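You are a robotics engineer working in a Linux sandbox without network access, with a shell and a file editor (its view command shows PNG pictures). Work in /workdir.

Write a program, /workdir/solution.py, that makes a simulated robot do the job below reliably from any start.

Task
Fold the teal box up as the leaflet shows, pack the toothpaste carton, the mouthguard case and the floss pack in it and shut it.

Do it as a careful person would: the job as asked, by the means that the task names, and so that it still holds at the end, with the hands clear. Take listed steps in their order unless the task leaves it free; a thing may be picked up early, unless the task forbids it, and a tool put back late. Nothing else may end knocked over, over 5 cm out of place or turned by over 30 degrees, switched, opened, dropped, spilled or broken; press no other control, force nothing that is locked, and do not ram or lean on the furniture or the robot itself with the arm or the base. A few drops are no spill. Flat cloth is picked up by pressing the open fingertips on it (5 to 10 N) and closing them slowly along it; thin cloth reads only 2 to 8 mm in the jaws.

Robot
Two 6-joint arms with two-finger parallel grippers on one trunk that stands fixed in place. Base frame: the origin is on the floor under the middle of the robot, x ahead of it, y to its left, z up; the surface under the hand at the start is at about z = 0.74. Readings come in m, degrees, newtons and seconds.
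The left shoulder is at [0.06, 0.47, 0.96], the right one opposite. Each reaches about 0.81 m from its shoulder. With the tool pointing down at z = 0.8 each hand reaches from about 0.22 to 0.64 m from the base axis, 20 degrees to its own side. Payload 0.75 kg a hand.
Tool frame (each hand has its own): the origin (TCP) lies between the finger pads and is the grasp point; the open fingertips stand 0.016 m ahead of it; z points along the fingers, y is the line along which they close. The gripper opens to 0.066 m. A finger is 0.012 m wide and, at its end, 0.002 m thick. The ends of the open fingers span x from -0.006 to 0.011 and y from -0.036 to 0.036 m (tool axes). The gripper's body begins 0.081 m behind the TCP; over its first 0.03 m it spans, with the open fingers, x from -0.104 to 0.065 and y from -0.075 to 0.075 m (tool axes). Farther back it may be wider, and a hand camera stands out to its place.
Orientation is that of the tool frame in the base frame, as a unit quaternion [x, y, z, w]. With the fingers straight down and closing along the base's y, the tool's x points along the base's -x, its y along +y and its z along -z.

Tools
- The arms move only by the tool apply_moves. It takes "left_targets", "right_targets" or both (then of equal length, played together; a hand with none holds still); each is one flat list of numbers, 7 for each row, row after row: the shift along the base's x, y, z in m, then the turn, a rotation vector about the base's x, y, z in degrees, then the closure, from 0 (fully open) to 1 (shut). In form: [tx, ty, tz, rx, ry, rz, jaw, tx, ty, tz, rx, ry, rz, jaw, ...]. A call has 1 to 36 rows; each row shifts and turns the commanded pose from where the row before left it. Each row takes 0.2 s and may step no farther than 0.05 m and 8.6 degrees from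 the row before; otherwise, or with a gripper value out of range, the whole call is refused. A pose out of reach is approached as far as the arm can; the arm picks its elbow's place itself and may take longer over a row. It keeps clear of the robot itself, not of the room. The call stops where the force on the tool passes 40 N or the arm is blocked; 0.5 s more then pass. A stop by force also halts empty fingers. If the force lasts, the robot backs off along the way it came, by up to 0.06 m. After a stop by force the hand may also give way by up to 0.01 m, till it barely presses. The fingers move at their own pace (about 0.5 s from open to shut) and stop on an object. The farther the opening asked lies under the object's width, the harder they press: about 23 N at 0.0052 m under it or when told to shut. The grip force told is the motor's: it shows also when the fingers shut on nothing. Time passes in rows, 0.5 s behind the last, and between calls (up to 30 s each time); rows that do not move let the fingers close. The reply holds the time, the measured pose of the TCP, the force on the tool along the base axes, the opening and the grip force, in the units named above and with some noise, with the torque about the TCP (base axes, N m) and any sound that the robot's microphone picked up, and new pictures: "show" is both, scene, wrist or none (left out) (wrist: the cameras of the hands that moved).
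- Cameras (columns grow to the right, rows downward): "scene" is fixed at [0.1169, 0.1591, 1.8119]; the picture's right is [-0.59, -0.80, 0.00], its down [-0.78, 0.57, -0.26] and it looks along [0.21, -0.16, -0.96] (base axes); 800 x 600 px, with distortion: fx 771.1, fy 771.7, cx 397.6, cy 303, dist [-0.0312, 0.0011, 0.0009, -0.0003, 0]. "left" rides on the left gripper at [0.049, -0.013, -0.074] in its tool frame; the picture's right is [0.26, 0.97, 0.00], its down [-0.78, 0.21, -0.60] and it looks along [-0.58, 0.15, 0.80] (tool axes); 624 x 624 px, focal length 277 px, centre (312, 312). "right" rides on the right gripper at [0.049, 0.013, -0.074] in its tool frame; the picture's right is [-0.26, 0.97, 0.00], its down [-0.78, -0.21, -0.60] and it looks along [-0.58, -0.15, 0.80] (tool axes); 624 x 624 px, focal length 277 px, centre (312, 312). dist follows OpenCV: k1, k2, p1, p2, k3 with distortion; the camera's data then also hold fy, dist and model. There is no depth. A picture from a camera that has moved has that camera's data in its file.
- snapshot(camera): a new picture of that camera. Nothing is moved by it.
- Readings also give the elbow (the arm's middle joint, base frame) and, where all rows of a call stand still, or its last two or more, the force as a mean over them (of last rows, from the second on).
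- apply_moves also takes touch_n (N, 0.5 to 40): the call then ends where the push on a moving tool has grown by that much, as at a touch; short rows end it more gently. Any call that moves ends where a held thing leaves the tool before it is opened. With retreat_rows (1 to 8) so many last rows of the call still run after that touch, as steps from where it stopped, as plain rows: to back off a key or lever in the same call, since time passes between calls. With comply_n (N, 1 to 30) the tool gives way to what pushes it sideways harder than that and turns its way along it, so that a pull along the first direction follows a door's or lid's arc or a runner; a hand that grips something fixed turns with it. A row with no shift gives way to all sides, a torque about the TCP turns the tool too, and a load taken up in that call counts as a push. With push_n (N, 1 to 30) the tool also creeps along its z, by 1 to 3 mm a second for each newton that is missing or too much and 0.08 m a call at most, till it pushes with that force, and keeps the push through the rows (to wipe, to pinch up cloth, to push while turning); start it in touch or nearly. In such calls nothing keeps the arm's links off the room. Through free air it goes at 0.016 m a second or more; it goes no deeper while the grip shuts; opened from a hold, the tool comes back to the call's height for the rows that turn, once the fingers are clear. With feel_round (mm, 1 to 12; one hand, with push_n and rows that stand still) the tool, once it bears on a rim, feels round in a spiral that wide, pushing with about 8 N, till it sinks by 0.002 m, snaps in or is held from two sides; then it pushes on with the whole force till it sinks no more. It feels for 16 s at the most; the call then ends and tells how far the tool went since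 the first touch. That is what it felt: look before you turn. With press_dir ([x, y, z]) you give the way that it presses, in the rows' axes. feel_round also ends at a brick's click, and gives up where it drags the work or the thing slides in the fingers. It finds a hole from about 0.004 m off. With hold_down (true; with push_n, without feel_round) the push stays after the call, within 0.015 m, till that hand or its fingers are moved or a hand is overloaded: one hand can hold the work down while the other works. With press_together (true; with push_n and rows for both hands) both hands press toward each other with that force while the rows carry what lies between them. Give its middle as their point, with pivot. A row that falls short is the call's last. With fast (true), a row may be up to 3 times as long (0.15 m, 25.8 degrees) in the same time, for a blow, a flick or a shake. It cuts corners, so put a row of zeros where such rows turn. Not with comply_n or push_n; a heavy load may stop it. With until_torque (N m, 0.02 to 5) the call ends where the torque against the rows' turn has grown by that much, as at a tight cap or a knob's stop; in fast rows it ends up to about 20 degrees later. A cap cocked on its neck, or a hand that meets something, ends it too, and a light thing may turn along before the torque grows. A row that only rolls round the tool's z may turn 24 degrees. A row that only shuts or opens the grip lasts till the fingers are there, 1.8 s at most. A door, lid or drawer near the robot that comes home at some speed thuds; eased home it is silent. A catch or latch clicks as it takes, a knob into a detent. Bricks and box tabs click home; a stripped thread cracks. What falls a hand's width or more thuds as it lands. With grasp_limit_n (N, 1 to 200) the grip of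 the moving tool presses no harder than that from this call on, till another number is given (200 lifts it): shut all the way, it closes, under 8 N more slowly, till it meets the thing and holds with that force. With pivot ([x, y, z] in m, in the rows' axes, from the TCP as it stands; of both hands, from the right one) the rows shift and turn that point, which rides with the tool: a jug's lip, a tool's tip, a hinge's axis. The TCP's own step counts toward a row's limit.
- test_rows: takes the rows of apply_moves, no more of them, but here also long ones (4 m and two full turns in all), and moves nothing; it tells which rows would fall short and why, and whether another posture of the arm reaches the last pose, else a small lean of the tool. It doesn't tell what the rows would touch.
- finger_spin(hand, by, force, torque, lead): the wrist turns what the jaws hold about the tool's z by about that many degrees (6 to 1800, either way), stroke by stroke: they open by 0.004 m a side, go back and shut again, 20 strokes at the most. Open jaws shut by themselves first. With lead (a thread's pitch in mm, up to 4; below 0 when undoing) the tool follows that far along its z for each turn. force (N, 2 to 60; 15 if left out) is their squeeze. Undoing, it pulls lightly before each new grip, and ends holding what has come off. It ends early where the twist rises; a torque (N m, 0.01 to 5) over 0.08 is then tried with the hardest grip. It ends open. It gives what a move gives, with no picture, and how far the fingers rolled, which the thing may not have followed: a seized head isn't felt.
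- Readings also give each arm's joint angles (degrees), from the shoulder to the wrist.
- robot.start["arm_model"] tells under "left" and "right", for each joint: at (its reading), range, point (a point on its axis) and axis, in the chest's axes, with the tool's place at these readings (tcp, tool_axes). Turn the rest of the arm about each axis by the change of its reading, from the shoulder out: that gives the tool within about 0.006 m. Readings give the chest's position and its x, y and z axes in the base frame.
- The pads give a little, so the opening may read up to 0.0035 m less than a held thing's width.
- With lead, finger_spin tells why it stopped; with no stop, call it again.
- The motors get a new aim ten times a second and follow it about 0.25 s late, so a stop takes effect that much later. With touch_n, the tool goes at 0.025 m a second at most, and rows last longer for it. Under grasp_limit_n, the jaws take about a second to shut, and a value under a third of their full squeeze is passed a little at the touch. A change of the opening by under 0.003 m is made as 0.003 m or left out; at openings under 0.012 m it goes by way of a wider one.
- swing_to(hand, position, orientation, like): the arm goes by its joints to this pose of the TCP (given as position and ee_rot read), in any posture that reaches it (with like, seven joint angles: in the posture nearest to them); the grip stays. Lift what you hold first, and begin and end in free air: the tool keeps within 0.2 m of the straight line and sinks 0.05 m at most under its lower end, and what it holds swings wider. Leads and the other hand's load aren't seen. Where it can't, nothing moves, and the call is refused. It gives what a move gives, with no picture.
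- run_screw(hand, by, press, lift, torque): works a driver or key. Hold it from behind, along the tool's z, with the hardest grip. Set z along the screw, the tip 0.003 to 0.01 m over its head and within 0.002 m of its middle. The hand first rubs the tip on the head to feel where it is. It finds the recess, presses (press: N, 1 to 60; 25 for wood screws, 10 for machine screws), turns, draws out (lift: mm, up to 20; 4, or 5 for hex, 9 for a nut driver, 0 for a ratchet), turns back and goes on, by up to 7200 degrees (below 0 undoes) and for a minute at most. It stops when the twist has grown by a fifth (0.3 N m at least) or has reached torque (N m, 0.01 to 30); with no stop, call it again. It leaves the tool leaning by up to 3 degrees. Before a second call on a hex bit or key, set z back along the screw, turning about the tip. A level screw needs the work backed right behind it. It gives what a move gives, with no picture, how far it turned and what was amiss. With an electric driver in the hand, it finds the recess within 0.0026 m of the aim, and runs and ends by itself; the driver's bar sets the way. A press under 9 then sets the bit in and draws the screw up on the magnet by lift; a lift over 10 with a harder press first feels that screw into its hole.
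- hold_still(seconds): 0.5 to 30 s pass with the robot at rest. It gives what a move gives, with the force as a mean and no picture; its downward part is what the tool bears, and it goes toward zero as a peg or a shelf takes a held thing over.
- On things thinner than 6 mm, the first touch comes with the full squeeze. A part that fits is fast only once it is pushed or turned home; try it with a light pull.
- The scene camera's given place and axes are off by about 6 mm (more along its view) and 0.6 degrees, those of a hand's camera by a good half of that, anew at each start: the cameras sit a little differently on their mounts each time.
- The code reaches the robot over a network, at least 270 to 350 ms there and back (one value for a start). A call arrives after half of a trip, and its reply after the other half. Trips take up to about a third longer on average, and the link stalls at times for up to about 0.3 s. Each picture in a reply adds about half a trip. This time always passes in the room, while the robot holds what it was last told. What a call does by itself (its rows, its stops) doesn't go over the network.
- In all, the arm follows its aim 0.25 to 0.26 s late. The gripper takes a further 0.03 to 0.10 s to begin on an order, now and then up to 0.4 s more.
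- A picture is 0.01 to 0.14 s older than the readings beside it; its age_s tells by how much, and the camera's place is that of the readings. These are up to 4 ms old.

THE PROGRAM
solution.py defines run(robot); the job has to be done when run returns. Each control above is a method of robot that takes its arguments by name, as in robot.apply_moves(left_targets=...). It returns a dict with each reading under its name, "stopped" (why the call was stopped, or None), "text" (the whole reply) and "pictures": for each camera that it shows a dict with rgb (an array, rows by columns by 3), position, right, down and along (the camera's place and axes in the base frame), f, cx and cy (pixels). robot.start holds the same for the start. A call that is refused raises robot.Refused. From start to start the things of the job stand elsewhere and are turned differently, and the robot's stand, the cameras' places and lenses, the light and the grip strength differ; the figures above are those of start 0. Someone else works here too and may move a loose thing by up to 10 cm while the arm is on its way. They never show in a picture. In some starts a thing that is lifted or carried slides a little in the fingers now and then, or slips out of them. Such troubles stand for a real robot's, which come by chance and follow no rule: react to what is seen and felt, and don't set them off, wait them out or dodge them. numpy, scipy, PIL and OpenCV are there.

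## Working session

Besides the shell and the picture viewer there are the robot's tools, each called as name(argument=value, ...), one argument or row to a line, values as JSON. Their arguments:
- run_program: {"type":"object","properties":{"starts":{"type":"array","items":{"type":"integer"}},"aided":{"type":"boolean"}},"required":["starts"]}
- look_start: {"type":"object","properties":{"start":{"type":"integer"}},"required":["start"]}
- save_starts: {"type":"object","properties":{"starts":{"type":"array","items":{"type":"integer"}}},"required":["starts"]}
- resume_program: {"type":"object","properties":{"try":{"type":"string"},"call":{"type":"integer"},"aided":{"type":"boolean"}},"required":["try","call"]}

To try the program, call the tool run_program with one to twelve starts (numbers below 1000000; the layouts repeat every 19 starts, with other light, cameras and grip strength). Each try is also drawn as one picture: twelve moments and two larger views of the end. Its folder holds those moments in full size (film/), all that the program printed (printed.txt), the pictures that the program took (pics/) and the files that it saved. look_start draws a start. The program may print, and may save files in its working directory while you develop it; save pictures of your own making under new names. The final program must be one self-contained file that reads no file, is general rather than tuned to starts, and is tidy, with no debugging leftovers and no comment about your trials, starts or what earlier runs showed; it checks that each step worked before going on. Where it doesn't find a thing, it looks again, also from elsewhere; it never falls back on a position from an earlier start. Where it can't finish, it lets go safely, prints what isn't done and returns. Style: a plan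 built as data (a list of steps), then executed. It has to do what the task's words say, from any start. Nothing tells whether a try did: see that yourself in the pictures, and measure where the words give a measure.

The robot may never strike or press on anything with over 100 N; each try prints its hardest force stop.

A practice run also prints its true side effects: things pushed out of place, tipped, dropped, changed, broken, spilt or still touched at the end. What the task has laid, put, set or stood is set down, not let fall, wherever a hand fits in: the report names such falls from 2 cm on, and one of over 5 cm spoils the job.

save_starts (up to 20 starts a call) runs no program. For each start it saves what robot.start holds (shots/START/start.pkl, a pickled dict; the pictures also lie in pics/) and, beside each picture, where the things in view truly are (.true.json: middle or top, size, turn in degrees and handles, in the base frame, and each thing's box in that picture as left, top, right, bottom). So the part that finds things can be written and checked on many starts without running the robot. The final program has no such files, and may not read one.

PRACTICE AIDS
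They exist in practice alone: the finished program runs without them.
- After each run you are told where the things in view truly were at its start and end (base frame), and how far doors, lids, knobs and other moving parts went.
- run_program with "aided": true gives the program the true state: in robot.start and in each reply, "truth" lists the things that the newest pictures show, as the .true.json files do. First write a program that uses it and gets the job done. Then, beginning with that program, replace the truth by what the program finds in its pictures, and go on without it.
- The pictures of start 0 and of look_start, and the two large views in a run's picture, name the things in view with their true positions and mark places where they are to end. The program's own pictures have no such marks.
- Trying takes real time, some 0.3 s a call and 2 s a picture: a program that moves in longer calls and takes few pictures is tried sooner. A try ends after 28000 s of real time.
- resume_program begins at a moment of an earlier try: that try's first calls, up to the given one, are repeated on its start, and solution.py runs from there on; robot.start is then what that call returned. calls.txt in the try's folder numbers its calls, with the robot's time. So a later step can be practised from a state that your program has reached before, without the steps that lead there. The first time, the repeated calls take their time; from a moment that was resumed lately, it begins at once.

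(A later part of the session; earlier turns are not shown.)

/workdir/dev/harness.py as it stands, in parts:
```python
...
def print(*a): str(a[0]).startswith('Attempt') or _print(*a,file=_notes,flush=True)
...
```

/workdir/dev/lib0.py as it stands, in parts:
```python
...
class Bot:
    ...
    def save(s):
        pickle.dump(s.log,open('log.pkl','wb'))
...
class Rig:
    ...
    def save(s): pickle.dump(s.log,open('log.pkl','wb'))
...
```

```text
start 307: the program ran to its end; ended at 2020 s after 1034 calls; force stops 0; side effects: none; picture: runs/067_start307/film.png
truly, at the start (base frame, m): teal box middle [0.433, 0.236, 0.741], turned 6.0 degrees; toothpaste carton middle [0.356, -0.007, 0.753], turned -19.0 degrees; teal box inside top [0.433, 0.237, 0.743], turned 6.0 degrees; mouthguard case middle [0.344, -0.103, 0.752], turned -39.0 degrees; floss pack middle [0.505, -0.03, 0.75], turned 81.0 degrees; teal box left side middle [0.321, 0.225, 0.741], turned to -0.0 degrees (shut 90.0, open 0.0); teal box left front ear middle [0.331, 0.123, 0.741], turned to -0.0 degrees (shut 90.0, open 0.0); teal box front wall middle [0.443, 0.133, 0.741], turned to -0.0 degrees (shut 90.0, open 0.0); teal box wall top middle [0.446, 0.103, 0.741], turned to -0.0 degrees (shut 90.0, open 0.0); teal box left back ear middle [0.311, 0.327, 0.741], turned to 0.0 degrees (shut 90.0, open 0.0); teal box inner wall middle [0.449, 0.074, 0.741], turned to -0.0 degrees (shut 90.0, open 0.0); teal box back wall middle [0.423, 0.339, 0.741], turned to -0.0 degrees (shut 90.0, open 0.0); teal box right side middle [0.546, 0.247, 0.741], turned to -0.0 degrees (shut 90.0, open 0.0); teal box right front ear middle [0.556, 0.145, 0.741], turned to -0.0 degrees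 (shut 90.0, open 0.0); teal box right back ear middle [0.536, 0.349, 0.741], turned to 0.0 degrees (shut 90.0, open 0.0); teal box left lid wing middle [0.312, 0.429, 0.741], turned to 0.0 degrees (shut 90.0, open 0.0)
truly, at the end (base frame, m): teal box middle [0.339, 0.096, 0.741], turned 0.0 degrees; toothpaste carton middle [0.338, 0.142, 0.756], turned 179.0 degrees; teal box inside top [0.339, 0.098, 0.743], turned 0.0 degrees; mouthguard case middle [0.364, 0.076, 0.755], turned -90.0 degrees; floss pack middle [0.295, 0.081, 0.753], turned -89.0 degrees; new sieve middle [0.35, -0.55, 0.766], turned -90.0 degrees
truly, parts that move: teal box left side turns from 90 (shut) to 0 (open) degrees: -0 at the start, -0 to 145.5 on the way, 89.5 at the end; teal box left front ear turns from 90 (shut) to 0 (open) degrees: -0 at the start, -20.6 to 152.3 on the way, 89.6 at the end; teal box front wall turns from 90 (shut) to 0 (open) degrees: -0 at the start, -2.2 to 90.6 on the way, 89.5 at the end; teal box wall top turns from 90 (shut) to 0 (open) degrees: -0 at the start, -4.3 to 84.3 on the way, 83.9 at the end; teal box left back ear turns from 90 (shut) to 0 (open) degrees: 0 at the start, -20.9 to 163.1 on the way, 89.8 at the end; teal box inner wall turns from 90 (shut) to 0 (open) degrees: -0 at the start, -0 to 126.6 on the way, 95.3 at the end; teal box back wall turns from 90 (shut) to 0 (open) degrees: -0 at the start, -2.1 to 90.7 on the way, 87.8 at the end; teal box right side turns from 90 (shut) to 0 (open) degrees: -0 at the start, -0 to 145.1 on the way, 89.5 at the end
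Attempt 1 to clear the toothpaste carton away failed: the toothpaste carton has moved.
Attempt 1 to pack the mouthguard case failed: stopped in row 8 (right hand): the held thing left the tool; the commanded pose is now the measured one.
The box is folded, packed and shut.

start 308: the program ran to its end; ended at 2076 s after 1062 calls; force stops 1, the hardest at 40 N; side effects: none; picture: runs/067_start308/film.png
truly, at the start (base frame, m): teal box middle [0.382, 0.154, 0.741], turned 28.0 degrees; toothpaste carton middle [0.553, -0.02, 0.753], turned 20.0 degrees; teal box inside top [0.381, 0.156, 0.743], turned 28.0 degrees; mouthguard case middle [0.348, -0.224, 0.752], turned -106.0 degrees; floss pack middle [0.441, -0.207, 0.75], turned -100.0 degrees; teal box back wall middle [0.334, 0.246, 0.741], turned to -0.0 degrees (shut 90.0, open 0.0); teal box right side middle [0.482, 0.206, 0.741], turned to -0.0 degrees (shut 90.0, open 0.0); teal box left side middle [0.281, 0.102, 0.741], turned to -0.0 degrees (shut 90.0, open 0.0); teal box right back ear middle [0.434, 0.297, 0.741], turned to 0.0 degrees (shut 90.0, open 0.0); teal box left back ear middle [0.234, 0.193, 0.741], turned to 0.0 degrees (shut 90.0, open 0.0); teal box front wall middle [0.43, 0.063, 0.741], turned to -0.0 degrees (shut 90.0, open 0.0); teal box lid middle [0.289, 0.332, 0.741], turned to 0.0 degrees (shut 90.0, open 0.0); teal box wall top middle [0.443, 0.036, 0.741], turned to -0.0 degrees (shut 90.0, open 0.0); teal box right front ear middle [0.529, 0.116, 0.741], turned to -0.0 degrees (shut 90.0, open 0.0); teal box left front ear middle [0.329, 0.011, 0.741], turned to -0.0 degrees (shut 90.0, open 0.0); teal box right lid wing middle [0.378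, 0.383, 0.741], turned to 0.0 degrees (shut 90.0, open 0.0)
truly, at the end (base frame, m): teal box middle [0.34, 0.096, 0.741], turned 0.0 degrees; toothpaste carton middle [0.345, 0.144, 0.756], turned 180.0 degrees; teal box inside top [0.34, 0.098, 0.743], turned 0.0 degrees; mouthguard case middle [0.365, 0.078, 0.755], turned -93.0 degrees; floss pack middle [0.299, 0.083, 0.753], turned -90.0 degrees; new sieve middle [0.3, -0.65, 0.766], turned -90.0 degrees
truly, parts that move: teal box back wall turns from 90 (shut) to 0 (open) degrees: -0 at the start, -1.5 to 90.6 on the way, 87.7 at the end; teal box right side turns from 90 (shut) to 0 (open) degrees: -0 at the start, -0 to 143.8 on the way, 89.7 at the end; teal box left side turns from 90 (shut) to 0 (open) degrees: -0 at the start, -0 to 144.3 on the way, 89.7 at the end; teal box right back ear turns from 90 (shut) to 0 (open) degrees: 0 at the start, -16.4 to 161.5 on the way, 92.2 at the end; teal box left back ear turns from 90 (shut) to 0 (open) degrees: 0 at the start, -17.8 to 163.2 on the way, 89.5 at the end; teal box front wall turns from 90 (shut) to 0 (open) degrees: -0 at the start, -1.5 to 90.9 on the way, 89.5 at the end; teal box lid turns from 90 (shut) to 0 (open) degrees: 0 at the start, -0.7 to 93.8 on the way, 93.8 at the end; teal box wall top turns from 90 (shut) to 0 (open) degrees: -0 at the start, -3.8 to 94 on the way, 93.2 at the end
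Attempt 1 to clear the mouthguard case away failed: the mouthguard case has moved.
Attempt 1 to lift the edge of the front wall failed: stopped in row 3 (right hand): the force on the tool passed its limit at 40 N (the readings are from after the stop); the commanded pose is now the measured one.
The box is folded, packed and shut.

start 309: the program ran to its end; ended at 1604 s after 846 calls; force stops 1, the hardest at 40 N; side effects: none; picture: runs/067_start309/film.png
truly, at the start (base frame, m): teal box middle [0.314, 0.15, 0.741], turned -32.0 degrees; toothpaste carton middle [0.449, -0.31, 0.753], turned 77.0 degrees; teal box inside top [0.315, 0.151, 0.743], turned -32.0 degrees; mouthguard case middle [0.359, -0.168, 0.752], turned -158.0 degrees; floss pack middle [0.453, -0.062, 0.75], turned -114.0 degrees; teal box right side middle [0.41, 0.09, 0.741], turned to -0.0 degrees (shut 90.0, open 0.0); teal box right front ear middle [0.356, 0.003, 0.741], turned to -0.0 degrees (shut 90.0, open 0.0); teal box front wall middle [0.26, 0.062, 0.741], turned to -0.0 degrees (shut 90.0, open 0.0); teal box wall top middle [0.244, 0.037, 0.741], turned to -0.0 degrees (shut 90.0, open 0.0); teal box inner wall middle [0.228, 0.012, 0.741], turned to -0.0 degrees (shut 90.0, open 0.0); teal box right back ear middle [0.464, 0.177, 0.741], turned to 0.0 degrees (shut 90.0, open 0.0); teal box back wall middle [0.369, 0.237, 0.741], turned to -0.0 degrees (shut 90.0, open 0.0); teal box left side middle [0.218, 0.21, 0.741], turned to -0.0 degrees (shut 90.0, open 0.0); teal box left front ear middle [0.164, 0.123, 0.741], turned to -0.0 degrees (shut 90.0, open 0.0); teal box left back ear middle [0.273, 0.297, 0.741], turned to 0.0 degrees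 (shut 90.0, open 0.0); leaflet middle [0.672, 0.089, 0.873], turned -94.0 degrees
truly, at the end (base frame, m): teal box middle [0.351, 0.091, 0.741], turned -1.0 degrees; toothpaste carton middle [0.354, 0.137, 0.756], turned -2.0 degrees; teal box inside top [0.351, 0.092, 0.743], turned -1.0 degrees; mouthguard case middle [0.376, 0.072, 0.755], turned -92.0 degrees; floss pack middle [0.313, 0.074, 0.753], turned -90.0 degrees; new sieve middle [0.3, -0.65, 0.766], turned -90.0 degrees
truly, parts that move: teal box right side turns from 90 (shut) to 0 (open) degrees: -0 at the start, -0 to 142 on the way, 89.5 at the end; teal box right front ear turns from 90 (shut) to 0 (open) degrees: -0 at the start, -12 to 150.5 on the way, 89.6 at the end; teal box front wall turns from 90 (shut) to 0 (open) degrees: -0 at the start, -2 to 90.7 on the way, 89.5 at the end; teal box wall top turns from 90 (shut) to 0 (open) degrees: -0 at the start, -4.5 to 90.4 on the way, 89.3 at the end; teal box inner wall turns from 90 (shut) to 0 (open) degrees: -0 at the start, -0.1 to 123.1 on the way, 90 at the end; teal box right back ear turns from 90 (shut) to 0 (open) degrees: 0 at the start, -12.2 to 161.2 on the way, 92.5 at the end; teal box back wall turns from 90 (shut) to 0 (open) degrees: -0 at the start, -3 to 90.6 on the way, 87.7 at the end; teal box left side turns from 90 (shut) to 0 (open) degrees: -0 at the start, -0 to 142.9 on the way, 89.5 at the end
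Attempt 1 to clear the toothpaste carton away failed: the toothpaste carton has moved.
The box is folded, packed and shut.

start 310: the program ran to its end; ended at 1750 s after 906 calls; force stops 0; side effects: none; picture: runs/067_start310/film.png
truly, at the start (base frame, m): teal box middle [0.455, 0.322, 0.741], turned -19.0 degrees; toothpaste carton middle [0.379, 0.002, 0.753], turned 25.0 degrees; teal box inside top [0.455, 0.323, 0.743], turned -19.0 degrees; mouthguard case middle [0.233, -0.108, 0.752], turned -64.0 degrees; floss pack middle [0.497, 0.052, 0.75], turned -82.0 degrees; teal box left side middle [0.348, 0.359, 0.741], turned to -0.0 degrees (shut 90.0, open 0.0); teal box left front ear middle [0.314, 0.262, 0.741], turned to -0.0 degrees (shut 90.0, open 0.0); teal box front wall middle [0.421, 0.224, 0.741], turned to -0.0 degrees (shut 90.0, open 0.0); teal box left back ear middle [0.381, 0.456, 0.741], turned to 0.0 degrees (shut 90.0, open 0.0); teal box wall top middle [0.411, 0.196, 0.741], turned to -0.0 degrees (shut 90.0, open 0.0); teal box back wall middle [0.488, 0.419, 0.741], turned to -0.0 degrees (shut 90.0, open 0.0); teal box inner wall middle [0.401, 0.168, 0.741], turned to -0.0 degrees (shut 90.0, open 0.0); teal box right side middle [0.562, 0.285, 0.741], turned to -0.0 degrees (shut 90.0, open 0.0); teal box right front ear middle [0.528, 0.188, 0.741], turned to -0.0 degrees (shut 90.0, open 0.0); teal box left lid wing middle [0.425, 0.548, 0.741], turned to 0.0 degrees (shut 90.0, open 0.0); teal box lid middle [0.52, 0.512, 0.741], turned to 0.0 degrees (shut 90.0, open 0.0)
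truly, at the end (base frame, m): teal box middle [0.347, 0.098, 0.741], turned -1.0 degrees; toothpaste carton middle [0.347, 0.143, 0.756], turned 179.0 degrees; teal box inside top [0.347, 0.1, 0.743], turned -1.0 degrees; mouthguard case middle [0.371, 0.081, 0.755], turned -93.0 degrees; floss pack middle [0.306, 0.081, 0.753], turned 180.0 degrees; new sieve middle [0.3, -0.5, 0.766], turned -90.0 degrees
truly, parts that move: teal box left side turns from 90 (shut) to 0 (open) degrees: -0 at the start, -0 to 144.5 on the way, 89.6 at the end; teal box left front ear turns from 90 (shut) to 0 (open) degrees: -0 at the start, -17.9 to 151.2 on the way, 89.6 at the end; teal box front wall turns from 90 (shut) to 0 (open) degrees: -0 at the start, -1.2 to 90.6 on the way, 89.5 at the end; teal box left back ear turns from 90 (shut) to 0 (open) degrees: 0 at the start, -18.2 to 161.9 on the way, 89.5 at the end; teal box wall top turns from 90 (shut) to 0 (open) degrees: -0 at the start, -0.1 to 93.4 on the way, 92.8 at the end; teal box back wall turns from 90 (shut) to 0 (open) degrees: -0 at the start, -2 to 90.6 on the way, 87.7 at the end; teal box inner wall turns from 90 (shut) to 0 (open) degrees: -0 at the start, -0 to 126.2 on the way, 86.5 at the end; teal box right side turns from 90 (shut) to 0 (open) degrees: -0 at the start, -0 to 143.2 on the way, 89.6 at the end
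Attempt 1 to clear the floss pack away failed: the floss pack has slipped out.
The box is folded, packed and shut.

start 311: the program ran to its end; ended at 2046 s after 1103 calls; force stops 3, the hardest at 40 N; side effects: none; picture: runs/067_start311/film.png
truly, at the start (base frame, m): teal box middle [0.266, 0.201, 0.741], turned 6.0 degrees; toothpaste carton middle [0.293, -0.041, 0.753], turned -143.0 degrees; teal box inside top [0.266, 0.202, 0.743], turned 6.0 degrees; mouthguard case middle [0.416, -0.15, 0.752], turned 56.0 degrees; floss pack middle [0.503, -0.056, 0.75], turned 111.0 degrees; teal box right side middle [0.379, 0.212, 0.741], turned to -0.0 degrees (shut 90.0, open 0.0); teal box front wall middle [0.277, 0.098, 0.741], turned to -0.0 degrees (shut 90.0, open 0.0); teal box right front ear middle [0.389, 0.11, 0.741], turned to -0.0 degrees (shut 90.0, open 0.0); teal box wall top middle [0.279, 0.068, 0.741], turned to -0.0 degrees (shut 90.0, open 0.0); teal box inner wall middle [0.282, 0.039, 0.741], turned to -0.0 degrees (shut 90.0, open 0.0); teal box back wall middle [0.256, 0.303, 0.741], turned to -0.0 degrees (shut 90.0, open 0.0); teal box right back ear middle [0.369, 0.314, 0.741], turned to 0.0 degrees (shut 90.0, open 0.0); teal box left side middle [0.154, 0.19, 0.741], turned to -0.0 degrees (shut 90.0, open 0.0); teal box lid middle [0.247, 0.401, 0.741], turned to 0.0 degrees (shut 90.0, open 0.0); teal box right lid wing middle [0.348, 0.414, 0.741], turned to 0.0 degrees (shut 90.0, open 0.0); leaflet middle [0.662, 0.282, 0.873], turned -98.0 degrees
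truly, at the end (base frame, m): teal box middle [0.344, 0.103, 0.741], turned 0.0 degrees; toothpaste carton middle [0.345, 0.147, 0.756], turned 0.0 degrees; teal box inside top [0.344, 0.105, 0.743], turned 0.0 degrees; mouthguard case middle [0.365, 0.089, 0.755], turned 90.0 degrees; floss pack middle [0.302, 0.086, 0.753], turned -179.0 degrees; new sieve middle [0.25, -0.55, 0.766], turned -90.0 degrees; teal box left lid wing middle [0.261, 0.108, 0.772], turned to 88.2 degrees (shut 90.0, open 0.0); teal box left side middle [0.257, 0.104, 0.768], turned to 89.5 degrees (shut 90.0, open 0.0); teal box left back ear middle [0.287, 0.177, 0.768], turned to 89.5 degrees (shut 90.0, open 0.0); teal box lid middle [0.344, 0.11, 0.793], turned to 93.8 degrees (shut 90.0, open 0.0); teal box back wall middle [0.345, 0.181, 0.768], turned to 87.7 degrees (shut 90.0, open 0.0); teal box wall top middle [0.343, 0.03, 0.795], turned to 90.4 degrees (shut 90.0, open 0.0); teal box lid flap middle [0.344, 0.038, 0.769], turned to 86.0 degrees (shut 90.0, open 0.0); teal box inner wall middle [0.343, 0.034, 0.768], turned to 88.8 degrees (shut 90.0, open 0.0); teal box front wall middle [0.343, 0.026, 0.768], turned to 89.5 degrees (shut 90.0, open 0.0); teal box right back ear middle [0.402, 0.176, 0.768], turned to 89.5 degrees (shut 90.0, open 0.0)
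truly, parts that move: teal box right side turns from 90 (shut) to 0 (open) degrees: -0 at the start, -0 to 142.7 on the way, 89.3 at the end; teal box front wall turns from 90 (shut) to 0 (open) degrees: -0 at the start, -5 to 91 on the way, 89.5 at the end; teal box right front ear turns from 90 (shut) to 0 (open) degrees: -0 at the start, -13.3 to 152.3 on the way, 89.6 at the end; teal box wall top turns from 90 (shut) to 0 (open) degrees: -0 at the start, -0.1 to 91 on the way, 90.4 at the end; teal box inner wall turns from 90 (shut) to 0 (open) degrees: -0 at the start, -0.2 to 121.8 on the way, 88.8 at the end; teal box back wall turns from 90 (shut) to 0 (open) degrees: -0 at the start, -1.5 to 90.5 on the way, 87.7 at the end; teal box right back ear turns from 90 (shut) to 0 (open) degrees: 0 at the start, -13.5 to 160.7 on the way, 89.5 at the end; teal box left side turns from 90 (shut) to 0 (open) degrees: -0 at the start, -0 to 147.9 on the way, 89.5 at the end
Attempt 1 to fold the near side up failed: stopped in row 5 (left hand): the force on the tool passed its limit at 40 N (the readings are from after the stop); the commanded pose is now the measured one.
Attempt 2 to fold the near side up failed: stopped in row 4 (left hand): the force on the tool passed its limit at 40 N (the readings are from after the stop); the commanded pose is now the measured one.
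Attempt 3 to fold the near side up failed: the near side does not bend over.
Attempt 4 to fold the near side up failed: the near side does not bend over.
Attempt 1 to lift the edge of the front wall failed: stopped in row 3 (right hand): the force on the tool passed its limit at 40 N (the readings are from after the stop); the commanded pose is now the measured one.
Attempt 1 to roll the front wall over the ears and click it in failed: the inner wall is not rolled in.
The box is folded, packed and shut.
```

```bash
cd /workdir && ls runs/067_start300 runs/067_start300/film && ls runs/067_start300/pics | tail -6 && cmp solution.py runs/067_start300/solution.py && echo same && python3 - <<'EOF'
import cv2,glob
for f in sorted(glob.glob('/workdir/runs/067_start300/film/*')): print(f.split('/')[-1],cv2.imread(f).shape)
print(cv2.imread('/workdir/runs/067_start300/film.png').shape)
EOF
```

```text
runs/067_start300:
calls.txt
film
film.png
pics
printed.txt
solution.py

runs/067_start300/film:
00_0s.png
01_125s.png
02_413s.png
03_605s.png
04_871s.png
05_1109s.png
06_1298s.png
07_1525s.png
08_1587s.png
09_1625s.png
10_1706s.png
11_1857s.png
985_left.json
985_left.png
987_right.json
987_right.png
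989_right.json
989_right.png
same
00_0s.png (400, 640, 3)
01_125s.png (400, 640, 3)
02_413s.png (400, 640, 3)
03_605s.png (400, 640, 3)
04_871s.png (400, 640, 3)
05_1109s.png (400, 640, 3)
06_1298s.png (400, 640, 3)
07_1525s.png (400, 640, 3)
08_1587s.png (400, 640, 3)
09_1625s.png (400, 640, 3)
10_1706s.png (400, 640, 3)
11_1857s.png (400, 640, 3)
(1000, 1280, 3)
```

View /workdir/runs/067_start300/film.png

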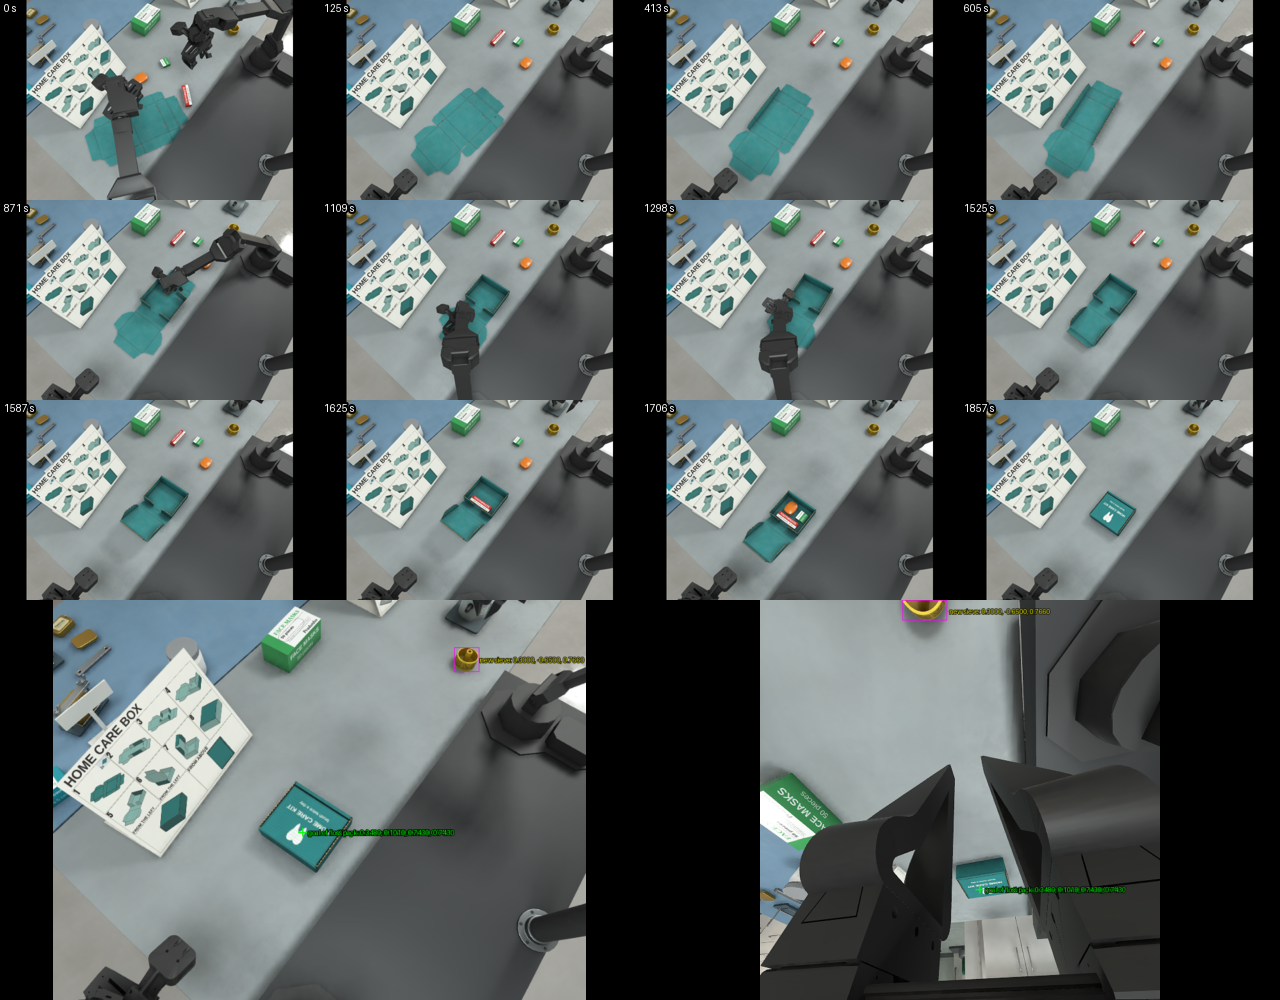

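```bash
cd /workdir && ls runs | grep '^067' && ls runs/067_start301 runs/067_start301/film && ls runs/067_start301/pics | tail -8 && cmp solution.py runs/067_start301/solution.py && echo same; wc -l solution.py
```

```text
067_start300
067_start301
067_start302
067_start303
067_start304
067_start305
067_start306
067_start307
067_start308
067_start309
067_start310
067_start311
runs/067_start301:
calls.txt
film
film.png
pics
printed.txt
solution.py

runs/067_start301/film:
00_0s.png
01_120s.png
02_394s.png
03_593s.png
04_857s.png
05_1062s.png
06_1271s.png
07_1434s.png
08_1554s.png
09_1591s.png
10_1662s.png
11_1741s.png
937_right.json
937_right.png
939_right.json
939_right.png
967_right.json
967_right.png
969_scene.json
969_scene.png
same
1790 solution.py
```

```bash
cd /workdir && mkdir -p v && python3 - <<'E'
import glob, os
from PIL import Image, ImageDraw
ims=[]
for s in range(300,312):
    f=sorted(glob.glob(f'runs/067_start{s}/film/11_*.png'))[-1]
    im=Image.open(f).convert('RGB')
    d=ImageDraw.Draw(im); d.text((5,5),str(s),fill=(255,0,0))
    ims.append(im)
    print(s,f,im.size, Image.open(f'runs/067_start{s}/film.png').size, sorted(os.listdir(f'runs/067_start{s}/pics'),key=lambda n:int(n.split('_')[0]))[-4:])
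W,H=ims[0].size
M=Image.new('RGB',(W*3,H*4))
for i,im in enumerate(ims): M.paste(im,((i%3)*W,(i//3)*H))
M.save('v/end067.png')
E
```

```text
300 runs/067_start300/film/11_1857s.png (640, 400) (1280, 1000) ['1017_right.json', '1017_right.png', '1019_scene.json', '1019_scene.png']
301 runs/067_start301/film/11_1741s.png (640, 400) (1280, 1000) ['967_right.json', '967_right.png', '969_scene.png', '969_scene.json']
302 runs/067_start302/film/11_1736s.png (640, 400) (1280, 1000) ['912_right.json', '912_right.png', '914_scene.png', '914_scene.json']
303 runs/067_start303/film/11_1830s.png (640, 400) (1280, 1000) ['982_right.json', '982_right.png', '984_scene.png', '984_scene.json']
304 runs/067_start304/film/11_2036s.png (640, 400) (1280, 1000) ['1081_right.png', '1081_right.json', '1083_scene.png', '1083_scene.json']
305 runs/067_start305/film/11_1735s.png (640, 400) (1280, 1000) ['938_right.png', '938_right.json', '940_scene.json', '940_scene.png']
306 runs/067_start306/film/11_1744s.png (640, 400) (1280, 1000) ['962_right.png', '962_right.json', '964_scene.png', '964_scene.json']
307 runs/067_start307/film/11_2020s.png (640, 400) (1280, 1000) ['1074_right.json', '1074_right.png', '1076_scene.png', '1076_scene.json']
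308 runs/067_start308/film/11_2076s.png (640, 400) (1280, 1000) ['1100_right.png', '1100_right.json', '1102_scene.png', '1102_scene.json']
309 runs/067_start309/film/11_1604s.png (640, 400) (1280, 1000) ['886_right.json', '886_right.png', '888_scene.json', '888_scene.png']
310 runs/067_start310/film/11_1750s.png (640, 400) (1280, 1000) ['945_right.png', '945_right.json', '947_scene.png', '947_scene.json']
311 runs/067_start311/film/11_2046s.png (640, 400) (1280, 1000) ['1140_right.png', '1140_right.json', '1142_scene.json', '1142_scene.png']
```

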